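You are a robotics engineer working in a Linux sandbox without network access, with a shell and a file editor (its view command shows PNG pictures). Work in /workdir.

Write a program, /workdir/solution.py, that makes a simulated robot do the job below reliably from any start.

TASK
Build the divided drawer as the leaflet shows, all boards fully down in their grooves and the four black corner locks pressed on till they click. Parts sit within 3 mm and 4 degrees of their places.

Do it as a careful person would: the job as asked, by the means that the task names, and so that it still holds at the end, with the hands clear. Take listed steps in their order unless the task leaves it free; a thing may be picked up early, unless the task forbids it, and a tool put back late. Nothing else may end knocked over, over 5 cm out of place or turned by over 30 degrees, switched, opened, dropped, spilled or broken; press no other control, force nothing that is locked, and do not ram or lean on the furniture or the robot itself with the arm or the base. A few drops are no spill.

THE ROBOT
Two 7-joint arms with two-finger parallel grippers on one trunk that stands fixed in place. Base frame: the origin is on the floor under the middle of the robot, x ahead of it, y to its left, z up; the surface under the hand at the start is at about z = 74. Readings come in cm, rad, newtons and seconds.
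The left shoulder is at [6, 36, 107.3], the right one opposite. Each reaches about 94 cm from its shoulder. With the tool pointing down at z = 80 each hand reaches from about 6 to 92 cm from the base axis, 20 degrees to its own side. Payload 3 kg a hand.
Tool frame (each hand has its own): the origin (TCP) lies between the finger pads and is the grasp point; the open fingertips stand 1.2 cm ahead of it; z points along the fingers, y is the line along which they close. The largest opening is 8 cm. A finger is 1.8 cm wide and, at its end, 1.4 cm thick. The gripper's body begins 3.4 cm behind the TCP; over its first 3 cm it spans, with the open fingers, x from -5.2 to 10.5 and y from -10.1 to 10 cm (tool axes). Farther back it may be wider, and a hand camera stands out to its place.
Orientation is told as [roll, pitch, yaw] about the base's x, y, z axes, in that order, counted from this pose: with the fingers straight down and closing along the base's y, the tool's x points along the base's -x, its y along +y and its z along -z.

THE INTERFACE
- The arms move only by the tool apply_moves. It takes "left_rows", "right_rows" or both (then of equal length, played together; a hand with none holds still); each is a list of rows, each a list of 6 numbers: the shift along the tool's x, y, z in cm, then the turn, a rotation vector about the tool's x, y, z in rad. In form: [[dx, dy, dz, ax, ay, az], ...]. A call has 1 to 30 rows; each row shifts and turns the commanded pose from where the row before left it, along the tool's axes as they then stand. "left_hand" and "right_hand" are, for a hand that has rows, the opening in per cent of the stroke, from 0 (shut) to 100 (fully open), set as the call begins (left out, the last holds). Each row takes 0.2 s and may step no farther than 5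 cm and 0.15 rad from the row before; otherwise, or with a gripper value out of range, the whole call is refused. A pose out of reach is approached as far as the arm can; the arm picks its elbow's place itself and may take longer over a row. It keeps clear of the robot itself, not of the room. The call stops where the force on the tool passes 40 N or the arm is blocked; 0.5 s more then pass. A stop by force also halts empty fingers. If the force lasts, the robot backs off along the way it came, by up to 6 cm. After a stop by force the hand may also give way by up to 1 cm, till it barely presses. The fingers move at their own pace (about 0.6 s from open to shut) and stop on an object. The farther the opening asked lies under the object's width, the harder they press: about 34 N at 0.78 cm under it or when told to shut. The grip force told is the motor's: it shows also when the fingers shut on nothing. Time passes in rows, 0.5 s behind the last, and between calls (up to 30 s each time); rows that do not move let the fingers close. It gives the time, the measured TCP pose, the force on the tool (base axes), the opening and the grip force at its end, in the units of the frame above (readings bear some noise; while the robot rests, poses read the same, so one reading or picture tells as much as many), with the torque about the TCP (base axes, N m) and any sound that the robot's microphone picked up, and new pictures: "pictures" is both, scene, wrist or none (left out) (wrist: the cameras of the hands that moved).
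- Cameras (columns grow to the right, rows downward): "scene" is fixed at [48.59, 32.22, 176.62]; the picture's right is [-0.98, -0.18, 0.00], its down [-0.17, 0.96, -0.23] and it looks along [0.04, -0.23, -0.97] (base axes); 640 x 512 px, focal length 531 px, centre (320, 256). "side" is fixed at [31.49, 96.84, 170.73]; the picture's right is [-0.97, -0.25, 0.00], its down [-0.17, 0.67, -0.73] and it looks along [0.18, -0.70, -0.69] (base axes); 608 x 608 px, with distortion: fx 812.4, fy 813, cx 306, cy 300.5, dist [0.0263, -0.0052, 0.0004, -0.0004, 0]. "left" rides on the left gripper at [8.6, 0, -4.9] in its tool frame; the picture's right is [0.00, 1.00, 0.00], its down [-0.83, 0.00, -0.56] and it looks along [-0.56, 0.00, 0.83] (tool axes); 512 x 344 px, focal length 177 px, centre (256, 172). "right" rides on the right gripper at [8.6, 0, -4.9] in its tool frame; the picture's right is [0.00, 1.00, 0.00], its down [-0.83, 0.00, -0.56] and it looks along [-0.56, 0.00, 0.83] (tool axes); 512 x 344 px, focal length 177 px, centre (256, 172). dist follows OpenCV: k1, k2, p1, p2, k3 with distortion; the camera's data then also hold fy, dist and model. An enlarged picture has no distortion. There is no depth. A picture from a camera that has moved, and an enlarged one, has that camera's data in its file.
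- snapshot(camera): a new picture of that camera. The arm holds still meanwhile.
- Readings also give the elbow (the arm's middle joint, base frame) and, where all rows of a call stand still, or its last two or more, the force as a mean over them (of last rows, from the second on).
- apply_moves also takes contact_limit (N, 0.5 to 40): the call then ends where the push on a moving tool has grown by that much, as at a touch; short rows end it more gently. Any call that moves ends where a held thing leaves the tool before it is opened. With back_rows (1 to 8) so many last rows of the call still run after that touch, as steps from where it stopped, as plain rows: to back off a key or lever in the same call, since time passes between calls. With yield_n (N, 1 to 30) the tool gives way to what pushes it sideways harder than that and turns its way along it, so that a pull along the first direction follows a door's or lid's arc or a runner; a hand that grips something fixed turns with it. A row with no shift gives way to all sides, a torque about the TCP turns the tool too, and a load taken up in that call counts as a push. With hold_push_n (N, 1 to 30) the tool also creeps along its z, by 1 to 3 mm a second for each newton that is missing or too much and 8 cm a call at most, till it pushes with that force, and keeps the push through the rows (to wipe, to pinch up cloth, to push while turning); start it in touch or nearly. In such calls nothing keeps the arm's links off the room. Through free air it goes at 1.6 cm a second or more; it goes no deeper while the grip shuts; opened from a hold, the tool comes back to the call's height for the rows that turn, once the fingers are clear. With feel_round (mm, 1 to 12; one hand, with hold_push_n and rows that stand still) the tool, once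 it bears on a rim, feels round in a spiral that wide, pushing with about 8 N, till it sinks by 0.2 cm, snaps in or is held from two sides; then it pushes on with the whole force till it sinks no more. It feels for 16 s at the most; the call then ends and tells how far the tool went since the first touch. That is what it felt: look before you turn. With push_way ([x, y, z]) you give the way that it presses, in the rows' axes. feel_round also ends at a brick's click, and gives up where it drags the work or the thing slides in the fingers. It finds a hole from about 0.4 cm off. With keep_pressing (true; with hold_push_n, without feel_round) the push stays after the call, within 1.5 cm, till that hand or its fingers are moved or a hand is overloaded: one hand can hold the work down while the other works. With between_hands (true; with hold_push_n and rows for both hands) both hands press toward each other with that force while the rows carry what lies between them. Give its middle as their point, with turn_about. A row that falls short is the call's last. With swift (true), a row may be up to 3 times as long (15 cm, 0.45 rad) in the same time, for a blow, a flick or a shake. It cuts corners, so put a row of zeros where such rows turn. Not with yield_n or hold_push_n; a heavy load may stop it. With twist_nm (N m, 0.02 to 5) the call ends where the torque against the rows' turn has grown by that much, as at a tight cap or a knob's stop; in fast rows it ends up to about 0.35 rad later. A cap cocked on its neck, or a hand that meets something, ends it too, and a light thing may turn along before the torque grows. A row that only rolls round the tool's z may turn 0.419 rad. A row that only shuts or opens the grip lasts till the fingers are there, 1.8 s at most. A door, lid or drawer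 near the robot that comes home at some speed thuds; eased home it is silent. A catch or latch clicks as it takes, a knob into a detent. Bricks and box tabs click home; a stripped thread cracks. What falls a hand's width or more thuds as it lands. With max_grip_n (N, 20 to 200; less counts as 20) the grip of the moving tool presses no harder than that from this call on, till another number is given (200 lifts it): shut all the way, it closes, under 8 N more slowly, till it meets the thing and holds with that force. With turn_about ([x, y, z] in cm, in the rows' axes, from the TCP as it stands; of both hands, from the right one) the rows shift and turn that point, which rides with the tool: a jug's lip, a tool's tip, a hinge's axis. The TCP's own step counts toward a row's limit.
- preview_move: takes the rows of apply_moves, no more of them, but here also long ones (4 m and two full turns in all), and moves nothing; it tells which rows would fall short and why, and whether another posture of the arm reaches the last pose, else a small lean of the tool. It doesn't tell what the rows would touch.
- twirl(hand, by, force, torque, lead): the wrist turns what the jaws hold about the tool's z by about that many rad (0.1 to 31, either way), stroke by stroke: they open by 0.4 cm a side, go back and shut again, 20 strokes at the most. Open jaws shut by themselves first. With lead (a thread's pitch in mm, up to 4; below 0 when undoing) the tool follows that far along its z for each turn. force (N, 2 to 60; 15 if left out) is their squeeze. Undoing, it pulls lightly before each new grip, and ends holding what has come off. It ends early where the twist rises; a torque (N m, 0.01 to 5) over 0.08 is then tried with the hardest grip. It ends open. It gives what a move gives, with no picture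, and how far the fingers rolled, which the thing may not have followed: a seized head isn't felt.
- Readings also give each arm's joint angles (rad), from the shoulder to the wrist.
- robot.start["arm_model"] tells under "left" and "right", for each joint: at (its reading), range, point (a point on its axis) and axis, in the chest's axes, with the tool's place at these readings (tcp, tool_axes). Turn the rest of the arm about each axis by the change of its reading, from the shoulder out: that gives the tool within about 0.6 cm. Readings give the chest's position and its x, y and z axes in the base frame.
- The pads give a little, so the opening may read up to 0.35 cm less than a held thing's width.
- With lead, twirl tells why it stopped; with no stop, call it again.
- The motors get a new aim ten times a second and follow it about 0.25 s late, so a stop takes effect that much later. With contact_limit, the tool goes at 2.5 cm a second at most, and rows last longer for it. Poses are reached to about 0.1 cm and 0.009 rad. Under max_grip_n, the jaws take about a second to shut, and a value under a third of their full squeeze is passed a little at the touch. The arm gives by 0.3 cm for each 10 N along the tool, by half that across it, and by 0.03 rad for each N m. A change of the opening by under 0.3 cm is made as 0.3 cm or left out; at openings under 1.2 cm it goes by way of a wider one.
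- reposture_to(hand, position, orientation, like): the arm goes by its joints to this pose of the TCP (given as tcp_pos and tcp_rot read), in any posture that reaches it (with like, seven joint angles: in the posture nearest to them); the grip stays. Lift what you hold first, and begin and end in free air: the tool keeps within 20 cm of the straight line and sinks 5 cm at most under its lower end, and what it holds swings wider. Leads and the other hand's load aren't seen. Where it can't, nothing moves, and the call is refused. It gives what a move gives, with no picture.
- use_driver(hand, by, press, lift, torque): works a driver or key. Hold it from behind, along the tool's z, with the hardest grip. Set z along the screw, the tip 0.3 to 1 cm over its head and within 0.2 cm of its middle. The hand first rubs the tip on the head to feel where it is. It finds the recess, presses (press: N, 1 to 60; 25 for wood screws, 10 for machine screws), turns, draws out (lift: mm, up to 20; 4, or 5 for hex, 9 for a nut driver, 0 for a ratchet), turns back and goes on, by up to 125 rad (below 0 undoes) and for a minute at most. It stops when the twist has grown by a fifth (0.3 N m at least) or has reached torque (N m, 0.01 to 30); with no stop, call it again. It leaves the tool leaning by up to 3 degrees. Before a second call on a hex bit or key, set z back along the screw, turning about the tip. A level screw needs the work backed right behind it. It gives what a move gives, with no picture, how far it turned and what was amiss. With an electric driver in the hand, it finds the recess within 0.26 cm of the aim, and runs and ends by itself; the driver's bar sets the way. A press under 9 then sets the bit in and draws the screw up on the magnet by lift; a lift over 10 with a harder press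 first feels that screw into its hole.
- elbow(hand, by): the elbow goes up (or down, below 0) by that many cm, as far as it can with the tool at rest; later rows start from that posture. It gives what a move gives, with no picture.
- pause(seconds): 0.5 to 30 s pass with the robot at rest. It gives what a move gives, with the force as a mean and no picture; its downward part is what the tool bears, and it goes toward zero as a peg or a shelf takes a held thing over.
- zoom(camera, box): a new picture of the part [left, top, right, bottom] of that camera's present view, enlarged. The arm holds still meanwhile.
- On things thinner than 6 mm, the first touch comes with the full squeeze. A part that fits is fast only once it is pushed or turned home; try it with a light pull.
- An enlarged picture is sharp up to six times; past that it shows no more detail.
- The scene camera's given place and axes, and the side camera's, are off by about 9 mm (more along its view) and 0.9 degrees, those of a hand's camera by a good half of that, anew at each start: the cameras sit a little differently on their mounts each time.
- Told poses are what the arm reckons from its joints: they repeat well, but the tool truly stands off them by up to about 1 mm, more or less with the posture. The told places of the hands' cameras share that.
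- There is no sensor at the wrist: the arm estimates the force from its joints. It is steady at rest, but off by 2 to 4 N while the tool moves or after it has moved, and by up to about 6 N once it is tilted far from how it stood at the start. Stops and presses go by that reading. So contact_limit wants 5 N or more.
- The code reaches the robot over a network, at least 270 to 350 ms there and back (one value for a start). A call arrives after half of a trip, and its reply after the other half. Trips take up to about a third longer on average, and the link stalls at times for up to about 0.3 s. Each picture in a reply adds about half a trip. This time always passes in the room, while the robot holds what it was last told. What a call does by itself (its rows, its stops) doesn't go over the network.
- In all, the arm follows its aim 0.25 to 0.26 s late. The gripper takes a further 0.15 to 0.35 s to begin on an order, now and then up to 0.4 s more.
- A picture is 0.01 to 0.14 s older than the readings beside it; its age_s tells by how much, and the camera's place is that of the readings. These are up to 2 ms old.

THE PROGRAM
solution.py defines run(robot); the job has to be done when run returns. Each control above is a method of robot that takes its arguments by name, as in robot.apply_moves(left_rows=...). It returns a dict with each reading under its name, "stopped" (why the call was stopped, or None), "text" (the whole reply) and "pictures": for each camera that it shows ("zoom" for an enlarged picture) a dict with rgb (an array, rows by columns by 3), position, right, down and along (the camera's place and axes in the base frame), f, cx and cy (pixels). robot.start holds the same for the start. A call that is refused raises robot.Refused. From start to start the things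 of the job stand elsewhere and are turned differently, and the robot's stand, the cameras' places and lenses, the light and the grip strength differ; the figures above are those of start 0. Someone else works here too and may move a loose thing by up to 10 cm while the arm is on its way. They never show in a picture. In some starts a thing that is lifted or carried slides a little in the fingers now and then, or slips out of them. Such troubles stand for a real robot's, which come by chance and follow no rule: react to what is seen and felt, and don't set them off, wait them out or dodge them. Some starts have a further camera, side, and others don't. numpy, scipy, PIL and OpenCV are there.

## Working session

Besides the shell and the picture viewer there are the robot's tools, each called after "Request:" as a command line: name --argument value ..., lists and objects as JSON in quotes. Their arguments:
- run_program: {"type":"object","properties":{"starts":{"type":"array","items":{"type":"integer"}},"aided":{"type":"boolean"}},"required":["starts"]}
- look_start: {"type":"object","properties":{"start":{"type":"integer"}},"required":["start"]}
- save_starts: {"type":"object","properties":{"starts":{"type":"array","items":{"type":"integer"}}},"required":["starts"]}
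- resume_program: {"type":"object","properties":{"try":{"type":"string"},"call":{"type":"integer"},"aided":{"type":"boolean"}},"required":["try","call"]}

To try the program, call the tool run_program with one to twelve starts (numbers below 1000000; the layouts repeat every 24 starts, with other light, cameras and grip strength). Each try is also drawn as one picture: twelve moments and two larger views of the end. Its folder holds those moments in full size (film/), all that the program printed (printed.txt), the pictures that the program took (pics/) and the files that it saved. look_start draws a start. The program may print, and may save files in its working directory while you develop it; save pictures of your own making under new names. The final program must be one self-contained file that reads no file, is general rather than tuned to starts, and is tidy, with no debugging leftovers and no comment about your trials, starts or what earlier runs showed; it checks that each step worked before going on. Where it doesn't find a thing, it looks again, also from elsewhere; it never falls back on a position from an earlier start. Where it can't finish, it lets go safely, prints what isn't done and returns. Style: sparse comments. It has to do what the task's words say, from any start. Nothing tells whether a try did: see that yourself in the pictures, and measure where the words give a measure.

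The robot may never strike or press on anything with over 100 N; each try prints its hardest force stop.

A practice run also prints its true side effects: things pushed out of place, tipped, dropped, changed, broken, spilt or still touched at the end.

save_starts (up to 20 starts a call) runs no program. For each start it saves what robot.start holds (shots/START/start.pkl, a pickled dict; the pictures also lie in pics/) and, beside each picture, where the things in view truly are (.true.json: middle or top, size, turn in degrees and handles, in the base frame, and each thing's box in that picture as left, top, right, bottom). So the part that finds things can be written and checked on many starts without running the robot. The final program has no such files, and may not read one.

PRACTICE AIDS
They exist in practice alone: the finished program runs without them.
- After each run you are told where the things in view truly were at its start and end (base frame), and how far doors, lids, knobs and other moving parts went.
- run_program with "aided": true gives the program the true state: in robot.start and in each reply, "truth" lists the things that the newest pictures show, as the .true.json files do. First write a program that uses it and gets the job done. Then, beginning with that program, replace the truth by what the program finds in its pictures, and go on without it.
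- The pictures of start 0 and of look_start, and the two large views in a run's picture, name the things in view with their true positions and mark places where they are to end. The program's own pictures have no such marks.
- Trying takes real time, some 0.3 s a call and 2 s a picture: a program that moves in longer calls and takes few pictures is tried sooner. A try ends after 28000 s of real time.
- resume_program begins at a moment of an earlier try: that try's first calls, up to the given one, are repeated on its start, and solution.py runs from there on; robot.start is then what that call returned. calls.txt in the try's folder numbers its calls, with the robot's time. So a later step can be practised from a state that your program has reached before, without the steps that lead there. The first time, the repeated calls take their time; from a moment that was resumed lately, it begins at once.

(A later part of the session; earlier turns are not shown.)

```bash
cd /workdir; ls; ls dev src; wc -l src/*; cat dev/build.sh; tail -n 60 runs/031_start94/trace.txt | cut -c1-220
```

```text
__pycache__
dev
dump.py
pics
runs
shots
solution.py
src
start0
dev:
build.sh
cal.pkl
drop.py
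e1.py
e2.py
e3.py
e4.py
e5.py
e6.py
ed.py
f1.py
f2.py
f3.py
fallback_028.py
g1.py
g2.py
g3.py
g4.py
g5.py
g6.py
g7.py
hook.py
hook_palm.py
layouts.py
lf.pkl
lg.py
lib0.py
lockoff.py
mont.py
plan.out
plan.py
reach.py
show.py
sol.py
src_021
src_029
sum.sh
sweep.py
t1.py
t10.py
t11.py
t12.py
t13.py
t14.py
t15.py
t16.py
t17.py
t18.py
t19.py
t2.py
t20.py
t21.py
t22.py
t23.py
t24.py
t25.py
t3.py
t4.py
t5.py
t6.py
t7.py
t8.py
t9.py
tr.py
vt.py

src:
a_geom.py
b_shapes.py
c_vision.py
d_arm.py
e_bench.py
f_boards.py
g_fallen.py
h_locks.py
i_run.py
    96 src/a_geom.py
   182 src/b_shapes.py
   355 src/c_vision.py
   181 src/d_arm.py
   295 src/e_bench.py
   306 src/f_boards.py
   524 src/g_fallen.py
   373 src/h_locks.py
    22 src/i_run.py
  2334 total
#!/bin/bash
cd /workdir; cat src/*.py > dev/sol.py; cp dev/sol.py solution.py; for f in "$@"; do cat dev/$f >> solution.py; done; python3 -m py_compile solution.py && wc -l solution.py
[287 84] gauge 2 0.03 [-0.022 -0.011  0.001 -0.     0.    -0.   ] 0.73
[291 85] gauge 2 0.04 [ 0.026  0.018  0.008 -0.    -0.    -0.001] 0.76
[297 86] gauge 6 0.04 [ 0.023  0.016  0.016 -0.    -0.    -0.001] 0.55
[297 87] track drawer True [-0.003  0.003 -0.002 -0.001 -0.001  0.   ] 0.98
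[297 87] pic 32 track
[299 87] align 0.75 -23/8,1 4/-1,-6 slack 11.8
[300 87] guarded -3.19 went [-0.24  0.03 -3.28] z 82.07 F [-3.66 -2.11  0.97] gap 0.6 STOP
[302 88] gauge 2 0.04 [ 0.033 -0.004  0.01  -0.    -0.     0.001] 0.74
[306 88] gauge 2 0.06 [-0.045 -0.02  -0.    -0.     0.    -0.002] 0.75
[312 90] gauge 6 0.07 [-0.031 -0.04  -0.023 -0.     0.001 -0.001] 0.66
[312 90] track drawer True [ 0.023 -0.039  0.01   0.001 -0.     0.   ] 0.96
[312 90] pic 33 track
[315 90] align 0.71 -19/2,6 1/0,-12 3/-6,3 slack 11.8
[316 90] guarded -3.16 went [-0.24  0.09 -2.33] z 83.01 F [ 0.  -0.4 -1. ] gap 0.6 STOP
[318 91] gauge 2 0.09 [ 0.08   0.02   0.024 -0.    -0.001  0.001] 0.72
[322 91] gauge 2 0.04 [-0.021  0.015  0.025 -0.    -0.001  0.   ] 0.76
[328 93] gauge 6 0.05 [-0.031  0.02   0.021 -0.    -0.001  0.   ] 0.42
[328 94] track drawer True [ 0.008  0.025  0.007  0.001 -0.    -0.001] 0.96
[328 94] pic 34 track
[330 94] align 0.81 -16/-4,10 -5/6,1 slack 11.8
[331 94] guarded -3.13 went [-0.07 -0.09 -2.31] z 82.96 F [-0.2 -1.3 -0.6] gap 0.6 STOP
[333 94] gauge 2 0.05 [ 0.008 -0.018  0.023 -0.    -0.001 -0.001] 0.75
[337 95] gauge 2 0.04 [-0.005  0.015  0.022 -0.    -0.001  0.001] 0.74
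[343 97] gauge 6 0.06 [-0.006  0.019  0.033 -0.    -0.001  0.001] 0.54
[343 97] track drawer True [-0.011 -0.004 -0.002 -0.    -0.     0.   ] 0.97
[343 97] pic 35 track
[346 97] align 0.58 -11/6,1 -4/-10,7 -1/-1,-5 slack 11.8
[347 97] guarded -3.19 went [-0.16  0.01 -2.33] z 82.93 F [-0.8 -0.5 -0.1] gap 0.6 STOP
[349 98] gauge 2 0.02 [ 0.01   0.002  0.007 -0.    -0.    -0.   ] 0.64
[353 98] gauge 2 0.04 [ 0.026 -0.026  0.019  0.    -0.001  0.001] 0.76
[359 100] gauge 6 0.07 [ 0.003 -0.016  0.04  -0.    -0.002 -0.001] 0.63
[359 100] track drawer True [ 0.022 -0.01  -0.013  0.     0.001 -0.   ] 0.97
[359 100] pic 36 track
[362 100] align 0.73 -18/0,6 -5/4,-11 -2/-6,0 slack 11.8
[363 100] guarded -3.13 went [-0.09  0.13 -2.3 ] z 82.84 F [-1.8 -0.7 -1.8] gap 0.6 STOP
[365 101] gauge 2 0.03 [-0.032  0.001  0.005 -0.    -0.     0.   ] 0.55
[369 101] gauge 2 0.03 [ 0.018 -0.016  0.015  0.    -0.001  0.001] 0.74
[375 103] gauge 6 0.06 [ 0.008 -0.017  0.034 -0.    -0.002  0.001] 0.72
[375 103] track drawer True [-0.007  0.009 -0.018 -0.001 -0.002  0.   ] 0.96
[375 103] pic 37 track
[377 103] align 0.98 -10/-2,1 -6/0,-1 slack 11.7
[378 103] guarded -3.13 went [-0.07  0.1  -2.38] z 82.69 F [-1.  -2.5  0.7] gap 0.6 STOP
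[380 104] gauge 2 0.87 [ 0.17  -0.036 -0.207 -0.    -0.05   0.001] 0.75
[380 104] pic 38 gauge
[384 104] gauge 2 0.07 [-0.023  0.059 -0.009 -0.     0.    -0.001] 0.77
[390 106] gauge 6 0.07 [-0.013  0.058 -0.01  -0.     0.    -0.001] 0.5
[390 106] track drawer True [-0.005 -0.     0.007 -0.001  0.001 -0.   ] 0.98
[390 106] pic 39 track
[393 106] align 0.62 19/5,0 7/-2,-7 -1/5,0 slack 9.7
[394 106] guarded -2.78 went [ 0.03  0.02 -1.35] z 83.43 F [-0.3 -1.6  0. ] gap 0.6 STOP
[396 107] gauge 2 0.03 [-0.022 -0.018  0.001 -0.    -0.     0.001] 0.76
[400 108] gauge 2 0.04 [ 0.039  0.015  0.008 -0.    -0.     0.   ] 0.75
[406 109] gauge 6 0.04 [ 0.038 -0.012 -0.001 -0.    -0.    -0.   ] 0.57
[406 110] track drawer True [ 0.009  0.004  0.023  0.    -0.001  0.   ] 0.98
[406 110] pic 40 track
[408 110] align 0.28 11/2,2 2/0,-2 slack 9.6
[409 110] guarded -2.77 went [ 0.03  0.06 -1.36] z 83.43 F [ 0.  -1.1 -0.1] gap 0.6 STOP
[411 110] gauge 2 0.04 [ 0.001  0.023  0.022 -0.    -0.001 -0.001] 0.75
[414 110] guarded -20.0 went [ 0.06  0.   -2.08] z 79.15 F [ 0.6 -1.1 -0.2] gap 0.6 STOP
[418 110] END
```

```bash
cd /workdir; cat src/f_boards.py
```

```text
# ---------------------------------------------------------------- boards

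FINGER_ROOM = 1.3
HOVER = STUD_TOP + 0.5


def board_ends(kind):
    return [(kind.length / 2, 0, 0), (-kind.length / 2, 0, 0)]


def board_hold(end, offset, height, tilt):
    """The tool in a board's frame. The offset counts from the board's middle toward the camera."""
    return planar(0, 0, 0, end) @ tool_pose((-offset, 0, height), 0, tilt)


def board_holds(kind):
    """The holds with which a board can be seated, as (cost, pose)."""
    tilts, depths = {0.33: 0, 0.45: 0.25, 0.2: 0.4, 0.05: 2.5, -0.2: 5}, {1.5: 0, 1.05: 0.4, 0.6: 1.0}
    return [(1.2 * rank + tilts[tilt] + depths[depth], board_hold(end, offset, kind.height - depth, tilt))
            for end in (0, np.pi) for rank, offset in enumerate(kind.holds) for tilt in tilts for depth in depths]


def cramp(arm, T, opening, bodies):
    """A cost for little room round the fingers and the hand."""
    beside = clearance(apply(T, fingers(opening).skin()), bodies)
    above = arm.room(T, PALM.skin(), bodies) if beside > -0.3 else 0
    return 8 * max(0, 0.2 - beside) + 8 * max(0, 0.45 - above) if above > 0.1 else np.inf


def seating(bench, arm, kind, put):
    """What it costs to let a board go with the tool at this pose."""
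    cost = arm.strain(put, raised(put, 8))
    return cost + cramp(arm, put, kind.thickness + FINGER_ROOM, bench.stands() + bench.leaflets) if np.isfinite(cost) else cost


class Carry:
    """A way to bring a board from a stand to a pose."""

    def __init__(self, arm, stand, board, hold, goal, cost):
        self.arm, self.stand, self.board, self.hold, self.opening = arm, stand, board, hold, None
        self.pick, self.put = stand.T @ board[1] @ hold, goal @ hold
        self.cost = (cost + arm.strain(self.pick, raised(self.pick, 8)) + arm.strain(self.put, raised(self.put, 8))
                     + 0.5 * arm.parked + (not arm.lens.quality) + 0.01 * apart(self.pick, self.put, (0, 0, 0))
                     + 0.1 * abs(sum(arm.roll(self.pick)) - sum(arm.roll(self.put))))

    def weigh_room(self, bench):
        """Adds to the cost where the hand has little room, and chooses the fingers' opening."""
        kind = self.board[0]
        rest = bench.things(self.stand) + [Body(self.stand.without(self.board), self.stand.T)]
        cost, self.opening = min((cramp(self.arm, self.pick, kind.thickness + room, rest) + extra, kind.thickness + room)
                                 for room, extra in ((FINGER_ROOM, 0), (0.7, 0.3)))
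        self.cost += cost + cramp(self.arm, self.put, kind.thickness + FINGER_ROOM, rest)
        skin = np.r_[PALM.skin(), apply(inv(self.hold), kind.shape.skin())]
        if np.isfinite(self.cost) and bench.route(self.arm, self.pick, self.put, skin)[0] < 0.1:
            self.cost = np.inf


def cheapest(bench, plans, limit=np.inf):
    """The plan that costs least, and less than the limit, once the room for it has been weighed, or None."""
    best = None
    for plan in sorted(plans, key=lambda p: p.cost):
        if plan.cost >= limit:
            break
        plan.weigh_room(bench)
        if plan.cost < limit:
            best, limit = plan, plan.cost
    return best


def easiest_carry(bench, sources, goals):
    """The best way for one of the (stand, board) pairs to one of the goals, or None."""
    return cheapest(bench, (Carry(arm, stand, board, hold, goal, cost) for arm in bench.arms for stand, board in sources
                            for goal in goals for cost, hold in board_holds(board[0])))


def grip_board(bench, carry):
    """Shuts the fingers on a board, if it stands where known. Returns its pose in the tool frame, or None."""
    arm, stand, (kind, slot) = carry.arm, carry.stand, carry.board
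    bench.ready(arm)
    bench.travel(arm, raised(stand.T @ slot @ carry.hold, 7), carry.opening)
    views = [arm.look()]
    if not bench.track(arm, stand, views):
        return None
    body = Body(kind.shape, stand.level() @ slot, [0.3, 0.1, 0.05, 0.001, 0.001, 0.005])
    if fit(views, [body], [Body(stand.without(carry.board), stand.T)]) < 0.4 * arm.lens.quality:
        return None
    pick = body.T @ carry.hold
    arm.move(raised(pick, 3.0), step=2.0)
    arm.align(raised(pick, 3.0), np.eye(4), 16, (0.15, 0.1))
    if not arm.lower(arm.T[2, 3] - pick[2, 3], 0.5, guard=9):
        arm.move(opening=0)
        if abs(arm.gap - kind.thickness + 0.05) < 0.25:
            held = apply(inv(arm.T), body.T[:3, 3])
            return pose(inv(carry.hold)[:3, :3], held * (1, 0, 1))
        arm.release(carry.opening)
    arm.lower(-6, 2.0)
    return None


def slide_drawer(bench, pull):
    """Slides the drawer by its front till it stands that far forward of its first place."""
    drawer, front = bench.drawer, bench.drawer.parts[0]
    for _ in range(5):
        shift = planar(-pull - apply(inv(drawer.home), drawer.T[:3, 3])[0], 0)
        if abs(shift[0, 3]) < 1:
            return
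        carry = easiest_carry(bench, [(drawer, front)], [drawer.T @ shift @ front[1]])
        if carry is None:
            break
        if grip_board(bench, carry) is not None:
            arm, before = carry.arm, carry.arm.T
            arm.move(shifted(before, drawer.level()[:3, :3] @ shift[:3, 3]), step=0.4, guard=25)
            arm.release(FRONT.thickness + FINGER_ROOM)
            drawer.T = shifted(drawer.T, (arm.T - before)[:3, 3] * (1, 1, 0))
            arm.lower(-7, 1.5)
            bench.track(arm, drawer, [arm.look()])
            return
    raise Trouble("the drawer can't be slid along")


def with_room(bench, plan, easy):
    """Plans a step; if it costs more than easy, tries whether it goes better with the drawer slid a little."""
    drawer, best = bench.drawer, plan()
    if best is not None and best.cost < easy or not drawer.parts:
        return best
    here, least, chosen = drawer.T, np.inf if best is None else best.cost - 2, None
    for pull in (0.0, 2.0, 3.0, 4.0, -2.0, -3.3, -4.2):
        shift = -pull - apply(inv(drawer.home), here[:3, 3])[0]
        drawer.T = here @ planar(shift, 0)
        if abs(shift) > 1 and clearance(apply(drawer.T, drawer.shape.skin()), bench.things(drawer)) > 0.1:
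            trial = plan()
            if trial is not None and trial.cost + 0.2 * abs(pull) < least:
                least, chosen = trial.cost + 0.2 * abs(pull), pull
    drawer.T = here
    if chosen is None:
        return best
    slide_drawer(bench, chosen)
    return plan()


def board_guesses(views, shape, known):
    """Fits a held board in several ways, about its point of grip. Yields (merit, pose)."""
    way = abs(np.diff(shape.edges, axis=1)[:, 0])
    sides, ends = (Shape(shape.edges[keep], shape.boxes) for keep in (way[:, 0] > 1, (way[:, 0] < 1) & (way[:, 1] > 0.1)))

    def merit(T):
        on_ends = [m.support(max(0.8, m.view.f / 600)) for m in mark(views, [Body(ends, T)])]
        on_ends = np.concatenate(on_ends + [np.zeros(0)])
        return agreement(mark(views, [Body(sides, T)])) + 0.5 * (on_ends - 0.4).sum() / (len(on_ends) + 4)

    steady = Body(shape, known, [0.15, 0.1, 0.05, 0.003, 0.004, 0.005])
    fit(views, [steady], reach=(0.2, 0.15, 0.1, 0.06, 0.05, 0.04))
    yield merit(steady.T) + 0.06, steady.T
    for pitch, drop in ((0, 0), (0.15, 0), (-0.15, 0), (0, 0.8)):
        line = Body(sides, known @ twist([0, 0, -drop, 0, pitch, 0]), [0.001, 0.1, 0.3, 0.003, 0.2, 0.005])
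        fit(views, [line], reach=(0.25, 0.2, 0.12, 0.08, 0.05, 0.04))
        for guess in [line.T] + search(views, ends, [line.T], (span(2.5, 0.05), [0], [0]), 0.08, 2):
            body = Body(shape, guess, [0.3, 0.1, 0.1, 0.003, 0.05, 0.005])
            fit(views, [body], reach=(0.1, 0.06, 0.05, 0.04))
            yield merit(body.T) - 0.03 * np.linalg.norm(body.T[:3, 3] - known[:3, 3]), body.T


def gauge_board(load, views):
    """Measures how a board sits in the fingers. Returns its pose in the tool frame."""
    views, shapes = [from_tool(view) for view in views], [load.kind.shape]
    eye = apply(inv(load.T), views[0].T[:3, 3])[1]
    if abs(eye) > load.kind.thickness / 2:  # a face shows, so its foot may make the outline
        edges = shapes[0].edges.copy()
        edges[(abs(edges[:, 1, 0] - edges[:, 0, 0]) > 1) & (edges[:, 0, 1] * eye > 0), :, 2] = 0.15
        shapes.append(Shape(edges, shapes[0].boxes))
    grip = planar(*apply(inv(load.T), (0, 0, 0.3)))
    found = [guess for shape in shapes for guess in board_guesses(views, shape.at(inv(grip)), load.T @ grip)]
    return max(found, key=lambda f: f[0])[1] @ inv(grip)


def close_views(arm):
    kind = arm.load.kind
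    top = apply(arm.load.T, [(x, 0, kind.height) for x in span(kind.length / 2 + 1.2, 0.4)])
    return arm.look_closely(apply(arm.T, top[top[:, 0] > 1.5]), 2.5)


def way_in(kind, low):
    """A board's poses, from over the rim to well inside its grooves, against its seat but with heights over the table."""
    if kind is FRONT:  # the dovetails guide it from outside only
        return [planar(0, 0.13, HOVER), planar(0, 0.13, RIM - 1.1)], planar(0, 0.04)
    corner = planar(low * kind.length / 2, 0)
    slanted = corner @ twist([0, 0, 0, 0, low * 0.05, 0]) @ inv(corner)
    # The low end enters first and goes to the back of its groove, which leaves all the play to the other end.
    way = [planar(-0.15 * low, 0, z) @ slanted for z in (HOVER, RIM - 0.7, RIM - 0.7)] + [planar(0.12 * low, 0, RIM - 0.7) @ slanted] * 2
    return way + [planar(0.12 * low, 0, RIM - 0.8), planar(0, 0, RIM - 1.2)], np.eye(4)


def measure_both(bench, arm, in_doubt):
    """Measures the held board and the drawer under it. Tells whether the drawer stood where known."""
    load, views = arm.load, close_views(arm)
    held = gauge_board(load, views)
    if in_doubt or apart(held, load.T, board_ends(load.kind)) > 0.3:
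        above = raised(arm.T, 5)
        for side in (-1, 1):
            arm.move(above, bench.aside(arm, above, (6 * side, 3 * side)), step=2.0)
            views += close_views(arm)
        held = gauge_board(load, views)
    load.T = held
    return bench.track(arm, bench.drawer, views)


def tipped(arm):
    """Measures the held board anew. Returns by what angle its end at +x has risen in the fingers."""
    before, arm.load.T = arm.load.T, gauge_board(arm.load, close_views(arm))
    return (inv(before) @ arm.load.T)[2, 0]


def insert_board(bench, arm, seat, in_doubt):
    """Lowers the held board into its grooves and lets it go."""
    drawer, kind = bench.drawer, arm.load.kind
    ends, bias, caught = board_ends(kind), 0.0, 0

    def heights():
        return apply(arm.T @ arm.load.T, ends)[:, 2] - drawer.T[2, 3]

    for _ in range(10):
        bench.travel(arm, drawer.T @ levelled(seat, HOVER) @ inv(arm.load.T))
        if not measure_both(bench, arm, in_doubt):
            continue
        place, hold = drawer.level() @ levelled(seat, 0) @ planar(bias, 0), inv(arm.load.T)
        if apart(arm.T @ arm.load.T, raised(place, HOVER), ends) > 1.0:
            bench.travel(arm, raised(place, HOVER) @ hold)
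        low = caught or max((-1, 1), key=lambda end: arm.slack(place @ way_in(kind, end)[0][0] @ hold))
        way, inside = way_in(kind, low)
        arm.align(place @ way[0] @ hold, arm.load.T, kind.length, (0.04 if kind is FRONT else 0.06, 0.08))
        stopped = arm.move(*(place @ T @ hold for T in way[1:]), step=0.3, guard=7)
        slip = tipped(arm)
        if not stopped and abs(slip) < 0.035:
            arm.move(*(raised(place @ inside @ hold, z) for z in (RIM - 2.1, seat[2, 3] - 0.6)), step=0.4, guard=9)
            if heights().max() > seat[2, 3] + 0.4:
                slip = tipped(arm)
            if heights().max() < RIM - 2:
                arm.lower(-0.1, 0.2)
                arm.release(kind.thickness + FINGER_ROOM)
                return
        if abs(slip) > 0.02 and kind is not FRONT:
            caught = np.sign(slip)
            bias = np.clip(bias - 0.1 * caught, -0.3, 0.3)
        arm.lower(heights().min() - HOVER - 0.5, 1.0)
        in_doubt = True
    raise Trouble(f"the {kind.name} doesn't go into its grooves")


def is_down(kind, T):
    """Tells whether a board with this pose against its seat is fully down in its grooves."""
    off = apply(T, [(x, 0, z) for x, _, _ in board_ends(kind) for z in (0, kind.height)]) - [
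        (x, 0, z) for x, _, _ in board_ends(kind) for z in (0, kind.height)]
    return abs(off).max() < 0.55


def inspect_board(bench, arm, kind, seat):
    """Looks from the side whether a board that was let go in its grooves is fully down."""
    drawer, above = bench.drawer, raised(arm.T, 7)
    arm.move(above, bench.aside(arm, above, (-11, 11, -7, 7)), step=2.0)
    views = [arm.look()]
    drawer.T = home_in(views, drawer.shape, drawer.T, [Body(kind.shape, drawer.T @ seat)], within=0.3)[1]
    frames = [drawer.T @ raised(seat, 2.8) @ twist([0, 0, 0, 0, a, 0]) for a in span(0.3, 0.02)]
    found = []
    for guess in [drawer.T @ seat] + search(views, kind.shape, frames, (span(0.45, 0.15), [0], span(2.7, 0.15)), 0.15, 3):
        body = Body(kind.shape, guess, [0.1, 0.04, 0.2, 0.005, 0.015, 0.003])
        score = fit(views, [body], [drawer], reach=(0.2, 0.15, 0.1, 0.06))
        down = is_down(kind, inv(drawer.T @ seat) @ body.T)
        found.append((score + 0.12 * down, down))
    score, down = max(found)
    if score < 0.45 * arm.lens.quality or not down:
        raise Lost(kind, drawer.T @ seat)


def take_board(bench, carry):
    """Draws a board out of its stand. Returns the arm that holds it, or None if the stand has moved."""
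    arm, stand, (kind, slot), known = carry.arm, carry.stand, carry.board, carry.stand.T
    held = grip_board(bench, carry)
    if held is None and apart(stand.T, known, board_ends(kind)) > 1:
        return None
    stand.remove(carry.board)
    if held is None:
        raise Lost(kind, stand.T @ slot)
    arm.load = Load(kind, held, arm.T)
    arm.lower(-RIM if stand is bench.drawer else -2.5, 0.8)
    return arm


def fetch_board(bench, kind, seats):
    sources = [(holder, board) for holder in bench.holders for board in holder.parts if board[0] is kind]
    carry = with_room(bench, lambda: easiest_carry(bench, sources, [bench.drawer.T @ T for T in seats]), 6)
    if carry is None:
        raise Trouble(f"no hand can bring the {kind.name} to its place")
    return take_board(bench, carry)


def put_back(bench, arm):
    """Brings what a hand holds to where it was taken, and lets it go on touching. Returns its pose."""
    load = arm.load
    bench.travel(arm, raised(load.origin, 3))
    arm.lower(20, 0.4, guard=7)
    arm.release(min(arm.gap + FINGER_ROOM, Arm.STROKE))
    T = arm.T @ load.T
    arm.lower(-7, 1.5)
    return T
```

```bash
cd /workdir; ls runs/031_start94 | head -80; grep -n "" runs/031_start94/trace.txt | sed -n '/\[23[5-9] /,/\[287 /p' | cut -c1-200; cat dev/hook.py
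```

```text
calls.txt
d000_survey.jpg
d001_cal.jpg
d002_survey.jpg
d003_cal.jpg
d004_track.jpg
d005_track.jpg
d006_track.jpg
d007_track.jpg
d008_track.jpg
d009_gauge.jpg
d010_track.jpg
d011_track.jpg
d012_track.jpg
d013_fallen.jpg
d014_track.jpg
d015_track.jpg
d016_track.jpg
d017_track.jpg
d018_track.jpg
d019_track.jpg
d020_track.jpg
d021_track.jpg
d022_gauge.jpg
d023_track.jpg
d024_gauge.jpg
d025_track.jpg
d026_track.jpg
d027_track.jpg
d028_gauge.jpg
d029_track.jpg
d030_gauge.jpg
d031_track.jpg
d032_track.jpg
d033_track.jpg
d034_track.jpg
d035_track.jpg
d036_track.jpg
d037_track.jpg
d038_gauge.jpg
d039_track.jpg
d040_track.jpg
fallen.pkl
film
film.png
log.pkl
pics
printed.txt
solution.py
trace.txt
145:[235 76] guarded -2.8 went [ 0.1  -0.07 -2.84] z 81.58 F [0.46 0.28 0.66] gap 0.6 
146:[237 77] gauge 2 0.05 [-0.006  0.035  0.003 -0.     0.     0.001] 0.75
147:[238 77] guarded -4.76 went [-0.04  0.11 -3.63] z 77.95 F [-0.6 -0.8  0.8] gap 0.6 STOP
148:[240 77] gauge 2 0.08 [ 0.075 -0.004 -0.021  0.    -0.001 -0.001] 0.76
149:[244 78] INSPECT short divider down
150:[244 78] PLAN short divider right holder slot [0.   1.75] hold [ 3.3  -0.    3.55] tilt 0.33 camx 1 slack 8.2 9.8 cost 0.9
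151:[246 78] track holder True [ 0.002  0.086  0.029 -0.002 -0.003 -0.003] 1.07
152:[246 78] pic 27 track
153:[247 78] align 0.6 6/-5,-6 slack 8.3
154:[248 78] guarded -3.0 went [ 0.01 -0.06 -3.01] z 78.09 F [-0.64 -0.85 -0.8 ] gap 1.9 
155:[249 78] grip [-4.349 -0.     2.249] gap 0.6
156:[253 79] gauge 2 1.38 [-0.237  0.057  0.635 -0.     0.056 -0.   ] 0.76
157:[253 79] pic 28 gauge
158:[259 80] gauge 6 0.04 [-0.003  0.028  0.003 -0.    -0.     0.001] 0.52
159:[259 81] track drawer True [ 0.037  0.04   0.007 -0.004 -0.     0.   ] 0.93
160:[259 81] pic 29 track
161:[264 81] align 0.5 -14/-4,1 -4/11,-6 7/-1,3 7/-1,3 -3/-2,2 slack 11.4
162:[265 81] guarded -3.13 went [ 0.02 -0.07 -3.17] z 82.53 F [-0.42 -0.84 -1.39] gap 0.6 
163:[267 81] gauge 2 1.1 [-0.17   0.025  0.548 -0.     0.042 -0.002] 0.73
164:[267 81] pic 30 gauge
165:[271 82] gauge 2 0.05 [-0.04   0.014 -0.001 -0.     0.     0.001] 0.74
166:[277 83] gauge 6 0.04 [-0.039  0.014  0.005 -0.     0.     0.   ] 0.7
167:[277 84] track drawer True [-0.006 -0.008  0.007  0.002 -0.    -0.   ] 0.95
168:[277 84] pic 31 track
169:[284 84] align 1.18 -16/2,5 -7/-2,-17 0/3,9 0/3,9 2/-3,-12 5/-4,-11 -7/-6,8 slack 11.8
170:[285 84] guarded -3.17 went [-0.02  0.09 -2.13] z 83.22 F [-0.8 -1.4  1.4] gap 0.6 STOP
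171:[287 84] gauge 2 0.03 [-0.022 -0.011  0.001 -0.     0.    -0.   ] 0.73


# ======================= dev hooks
import pickle, time, traceback, functools
from PIL import Image
np.set_printoptions(precision=3, suppress=True, linewidth=200)
_LOG = []; _N = [0]; _B = [None]; _T0 = time.process_time(); _CALLS = [0]
_F = open('trace.txt', 'w')
def _p(*a): print(f'[{_CALLS[0]} {time.process_time()-_T0:.0f}]', *a, file=_F, flush=True)
def _xy(T): return f'({T[0,3]:.2f},{T[1,3]:.2f},{T[2,3]:.2f},{np.degrees(heading(T)):.2f})'
def _draw(view, bodies, k=1):
    im = np.ascontiguousarray(cv2.resize(view.rgb, None, fx=k, fy=k, interpolation=cv2.INTER_CUBIC))
    for m in mark([view], bodies):
        uv = m.place()[0]; s = m.support(max(0.8, view.f / 600))
        for p, w in zip(uv, s):
            cv2.circle(im, (int(round((p[0] + .5) * k * 16 - 8)), int(round((p[1] + .5) * k * 16 - 8))), 16, (0, 255, 0) if w > .4 else (255, 0, 0), -1, cv2.LINE_AA, 4)
    return im
def _save(tag, views, bodies):
    ims = [_draw(v, bodies) for v in views]; h = max(i.shape[0] for i in ims)
    Image.fromarray(np.hstack([np.pad(i, ((0, h - i.shape[0]), (0, 0), (0, 0))) for i in ims])).save(f'd{_N[0]:03d}_{tag}.jpg', quality=88)
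    _p('pic', _N[0], tag); _N[0] += 1
def _wrap(owner, name, after=None, before=None):
    f = owner[name] if isinstance(owner, dict) else getattr(owner, name)
    def g(*a, **k):
        pre = before(*a, **k) if before else None
        r = f(*a, **k)
        if after:
            try: after(r, pre, *a, **k)
            except Exception: traceback.print_exc()
        return r
    if isinstance(owner, dict): owner[name] = g
    else: setattr(owner, name, g)
_G = globals(); _LAST = [None]
class _Rob:
    def __init__(s, r): s.r = r; s.start = r.start; s.Refused = r.Refused
    def __getattr__(s, n):
        def f(**k):
            _CALLS[0] += 1
            try: r = _LAST[0] = getattr(s.r, n)(**k)
            except s.Refused as e: _p('  ! REFUSED', n, e, [a.joints for a in _B[0].arms]); raise
            for c, p in (r.get('pictures') or {}).items():
                _LOG.append(dict(p, cam=k.get('camera', c), call=_CALLS[0], tool={a.side: (a.T.copy(), a.gap, a.lens.T.copy(), a.load and a.load.T.copy()) for a in _B[0].arms},
                                 stands=[x.T for x in [_B[0].drawer, *_B[0].holders]], slens=_B[0].lens.T.copy(), truth=r.get('truth')))
            h = [l for l in r.get('text', '').splitlines() if l.startswith('heard')]
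            if (r.get('stopped') and 'as was asked' not in r['stopped']) or h: _p('  !', n, r.get('stopped'), h, {x: r[x] for x in r if 'wrist_force' in x and x.split('_')[0] + '_rows' in k})
            return r
        return f
_wrap(Bench, '__init__', lambda r, p, s, robot: _B.__setitem__(0, s))
def _held(arm): return []
_wrap(Bench, 'find', lambda r, p, s, st, views=(): _p('find', st.name, _xy(st.T)))
_wrap(Bench, 'find_leaflets', lambda r, p, s, v: (_p('leaflets', [_xy(b.T) for b in s.leaflets]), _save('survey', v[:3], s.things())))
_wrap(Bench, 'ready', lambda r, p, s, arm: r and (_p('ready', arm.side, len(r), round(arm.lens.quality, 2), untwist(arm.lens.T), _xy(s.drawer.T)), _save('cal', r, s.stands())))
def _tr(r, p, s, arm, st, views):
    _p('track', st.name, r, untwist(inv(p) @ st.T), round(agreement(mark(views, [st], _held(arm) + s.stands(st))) / arm.lens.quality, 2)); _save('track', views[:2], s.stands())
_wrap(Bench, 'track', _tr, lambda s, arm, st, views: st.T.copy())
_AL = [None]
def _miss(s):
    goal, held, L, lst = _AL[0]; e = apply(inv(goal @ held) @ s.T @ held, [(L / 2, 0, 0), (-L / 2, 0, 0)]) - [(L / 2, 0, 0), (-L / 2, 0, 0)]
    lst.append('%d/%d,%d' % tuple(np.rint(100 * np.array([e[0, 0], e[0, 1], e[1, 1]]))))
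def _a0(s, goal, held, L, tol): _AL[0] = (goal, held, L, []); _miss(s)
def _a1(r, p, s, *a): _p('align', round(r, 2), ' '.join(_AL[0][3]), 'slack', round(s.slack(s.T), 1)); _AL[0] = None
_wrap(Arm, 'align', _a1, _a0)
def _mv(r, p, s, *a, **k):
    if _AL[0]: _miss(s)
    if k.get('guard') or k.get('step') == 0.15 or k.get('hold_push_n'): _p('guarded', a and round(a[-1][2, 3] - p[2, 3], 2), 'went', (s.T[:3, 3] - p[:3, 3]), 'z', s.T[2, 3], 'F', s.force, 'gap', s.gap, 'STOP' if r else '')
_wrap(Arm, 'move', _mv, lambda s, *a, **k: s.T.copy())
0 and _wrap(Arm, 'lower', lambda r, p, s, by, step, guard=None: guard and _p('lower', round(by, 2), 'went', (s.T[:3, 3] - p[:3, 3]), 'z', s.T[2, 3], 'F', s.force, 'gap', s.gap), lambda s, *a, **k: s.T.copy())
def _gb0(b, c): _p('PLAN', c.board[0].name, c.arm.side, c.stand.name, 'slot', c.board[1][:2, 3], 'hold', c.hold[:3, 3], 'tilt', round(float(np.arcsin(c.hold[2, 0])), 2), 'camx', round(c.hold[0, 0]), 'slack', round(c.arm.slack(c.pick), 1), round(c.arm.slack(c.put), 1), 'cost', round(c.cost, 1))
_wrap(_G, 'grip_board', lambda r, p, b, c: _p('grip', None if r is None else r[:3, 3], 'gap', c.arm.gap), _gb0)
_wrap(_G, 'slide_drawer', lambda r, p, b, pull: _p('slid', pull, untwist(inv(b.drawer.home) @ b.drawer.T)))
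def _ib(r, p, b, arm, kind, seat):
    _p('INSPECT', kind.name, 'down')
_LV = [None]
_wrap(Arm, 'look', lambda r, p, s: _LV.__setitem__(0, r))
_wrap(_G, 'inspect_board', _ib)
def _ga(r, p, load, views):
    d = apart(r, load.T, [(13, 0, 0), (-13, 0, 0)]); vs = [from_tool(v) for v in views]; b = [Body(load.kind.shape, r)]
    _p('gauge', len(views), round(d, 2), untwist(inv(load.T) @ r), round(agreement(mark(vs, b)), 2))
    if d > .3: _save('gauge', vs, b)
_wrap(_G, 'gauge_board', _ga)
_wrap(Bench, 'travel', lambda r, p, s, arm, *a, **k: abs(arm.joints[2]) > .6 and _p('joints', arm.side, arm.joints, arm.T[:3, 3]))
_wrap(Arm, 'straighten', lambda r, p, s: abs(p[2]) > 1.2 and _p('STRAIGHTEN', s.side, p, s.joints), lambda s: list(s.joints))
def _fl(r, p, b, views, place, within):
    _p('fit_lock', np.array(place), round(r[0], 2), _xy(r[1].T)); _save('lock', views, [r[1]])
_wrap(_G, 'fit_lock', _fl)
_wrap(_G, 'dark_spots', lambda r, p, b, v: _p('spots', v.camera, r[:10, :2].round(1).tolist()))
_wrap(_G, 'easiest_fetch', lambda r, p, *a: _p('PLAN lock', *((r.arm.side, _xy(r.lock.T), 'grasp', _xy(r.grasp), 'tilt', round(float(np.arcsin(r.grasp[2, 0])), 2), 'stud', r.stud, _xy(r.put), 'slack', round(r.arm.slack(r.grasp), 1), round(r.arm.slack(r.put), 1), 'cost', round(r.cost, 1)) if r else ('none',))))
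_wrap(_G, 'easiest_sweep', lambda r, p, b, pics: _p('RESCUE sweep', [_xy(l.T) for l in b.locks], *((r.arm.side, _hd(r.hold), _xy(r.put), r.stroke.round(1), round(r.cost, 1)) if r else ['NONE'])))
_wrap(_G, 'take_lock', lambda r, p, b, arm, *a: _p('take_lock', r, arm.gap))
_wrap(_G, 'press_lock', lambda r, p, b, arm, *a: _p('press_lock', r))
def _gl(r, p, load, views):
    vs = [from_tool(v) for v in views]; _p('gauge_lock', untwist(inv(load.T) @ r)[:3], round(agreement(mark(vs, [Body(LOCK.shape, r)])), 2))
    if r is not load.T: _save('gaugelock', vs, [Body(LOCK.shape, r)])
_wrap(_G, 'gauge_lock', _gl)
def _truth(c, kind):
    seen = {}
    for p in _LOG[-4:]:
        tr = p['truth']; tr = tr['things'] if isinstance(tr, dict) else tr or []
        for t in tr:
            if t['name'].endswith(kind.name): seen[tuple(t['centre'])] = t
    for t in sorted(seen.values(), key=lambda t: np.linalg.norm(np.array(t['centre']) - c))[:1]:
        _p('   truth', t['name'], t['centre'], 'yaw', t['yaw'], 'tilt', t['tilt'], 'ERR', round(float(np.linalg.norm(np.array(t['centre']) - c)), 2))
_FP = []
def _fp(r, p, views, kind, known, screens, last, guesses, radius):
    c = np.mean(corners(Body(kind.whole, r[1])), 0)
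    _p('fallen_pose', len(views), 'score', round(r[0], 1), c.round(1), 'yaw', round(np.degrees(heading(r[1]))), 'tilt', round(np.degrees(np.arccos(r[1][2, 2]))), 'pitch', round(np.degrees(np.arcsin(r[1][2, 0]))), 'last', last[:3, 3].round(1))
    _truth(c, kind); _save('fallen', views[-4:], [Body(kind.whole, r[1])])
    _FP.append(dict(views=[(v.rgb, v.f, v.cx, v.cy, v.T, [(b.shape.boxes, b.T) for b in v.blockers]) for v in views], kind=kind.name, known=[(b.shape.edges, b.shape.boxes, b.T) for b in known],
                    screens=[b.T for b in screens], last=last, guesses=guesses, radius=radius, result=r, truth=[p['truth'] for p in _LOG[-4:]], pic=_N[0] - 1))
    pickle.dump(_FP, open('fallen.pkl', 'wb')); DEBUG.clear()
_wrap(_G, 'fallen_pose', _fp)
_wrap(_G, 'knocked', lambda r, p, v, h, part, o: r is not None and _p('KNOCKED', part[0].name, untwist(inv(h.T @ part[1]) @ r)))
def _hd(H): return 'hold %s z %s' % (H[:3, 3].round(1), H[:3, 2].round(2))
def _state(b): return dict(stands=[(s.T, [(k.name, T) for k, T in s.parts]) for s in [b.drawer, *b.holders]], fallen=[(f.kind.name, f.T) for f in b.fallen], leaflets=[l.T for l in b.leaflets], loads=[a.load and (a.load.kind.name, a.load.T, a.gap) for a in b.arms])
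def _er(r, p, b, boards, holds, limit=np.inf):
    if np.isfinite(limit): return
    pickle.dump(dict(_state(b), kind=boards[0].kind.name), open(f'state{_CALLS[0]}.pkl', 'wb'))
    _p('RESCUE', *((r.arm.side, _hd(r.hold), 'tool z', (r.board.T @ r.enter)[:3, 2].round(2), 'lean', r.leave is not r.enter and round(apart(r.leave, r.enter, (0, 0, 0)), 1), 'open', round(r.opening, 1), 'cost', round(r.cost, 1)) if r else ['NONE']))
_wrap(_G, 'easiest_rescue', _er)
_wrap(_G, 'easiest_drag', lambda r, p, *a: _p('RESCUE drag', *((r.arm.side, _xy(r.way[0]), 'press' if r.presses else 'push', (r.way[-1] - r.way[0])[:3, 3].round(1), round(r.cost, 1)) if r else ['NONE'])))
_wrap(_G, 'take_fallen', lambda r, p, b, x: (_p('taken', x.arm.gap, x.arm.force), _save('taken', [x.arm.look()], [Body(x.board.kind.whole, x.arm.T @ x.arm.load.T)])))
def _eh(r, p, b, g, t, seats):
    pickle.dump(dict(_state(b), seats=seats), open(f'state{_CALLS[0]}.pkl', 'wb'))
    _p('HANDOVER', *((t.side, _hd(r.hold), 'at', _xy(r.T), 'z', r.give[:3, 2].round(2), r.take[:3, 2].round(2), 'cost', round(r.cost, 1)) if r else ['NONE']))
_wrap(_G, 'next_handover', _eh)
def _ho(r, p, b, x):
    _p('handed', x.taker.load is not None, 'gaps', x.giver.gap, x.taker.gap, 'moved', untwist(inv(p[0]) @ p[1].T), 'joints', x.giver.joints, x.taker.joints); _save('hand', [_LV[0]], [Body(p[1].kind.whole, x.give @ p[1].T)])
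_wrap(_G, 'hand_over', _ho, lambda b, x: (x.giver.load.T.copy(), x.giver.load))
_wrap(Arm, 'reaches', lambda r, p, s, *a: r or _p('preview fails', _LAST[0].get('text')))
_wrap(Lost, '__init__', lambda r, p, s, kind, T: _p('LOST' if not _DROP.get('now') else 'DROPPED', kind.name, _xy(T), traceback.extract_stack()[-5].name, traceback.extract_stack()[-4].name))
_wrap(Stuck, '__init__', lambda r, p, s, *a: _p('STUCK', _LAST[0].get('text', '')[:300]))
_DROP = {}
_run = run
def run(robot):
    try: _run(_Rob(robot))
    except Exception: traceback.print_exc(file=__import__('sys').stdout)
    pickle.dump(_LOG, open('log.pkl', 'wb'))
    _p('END')
```

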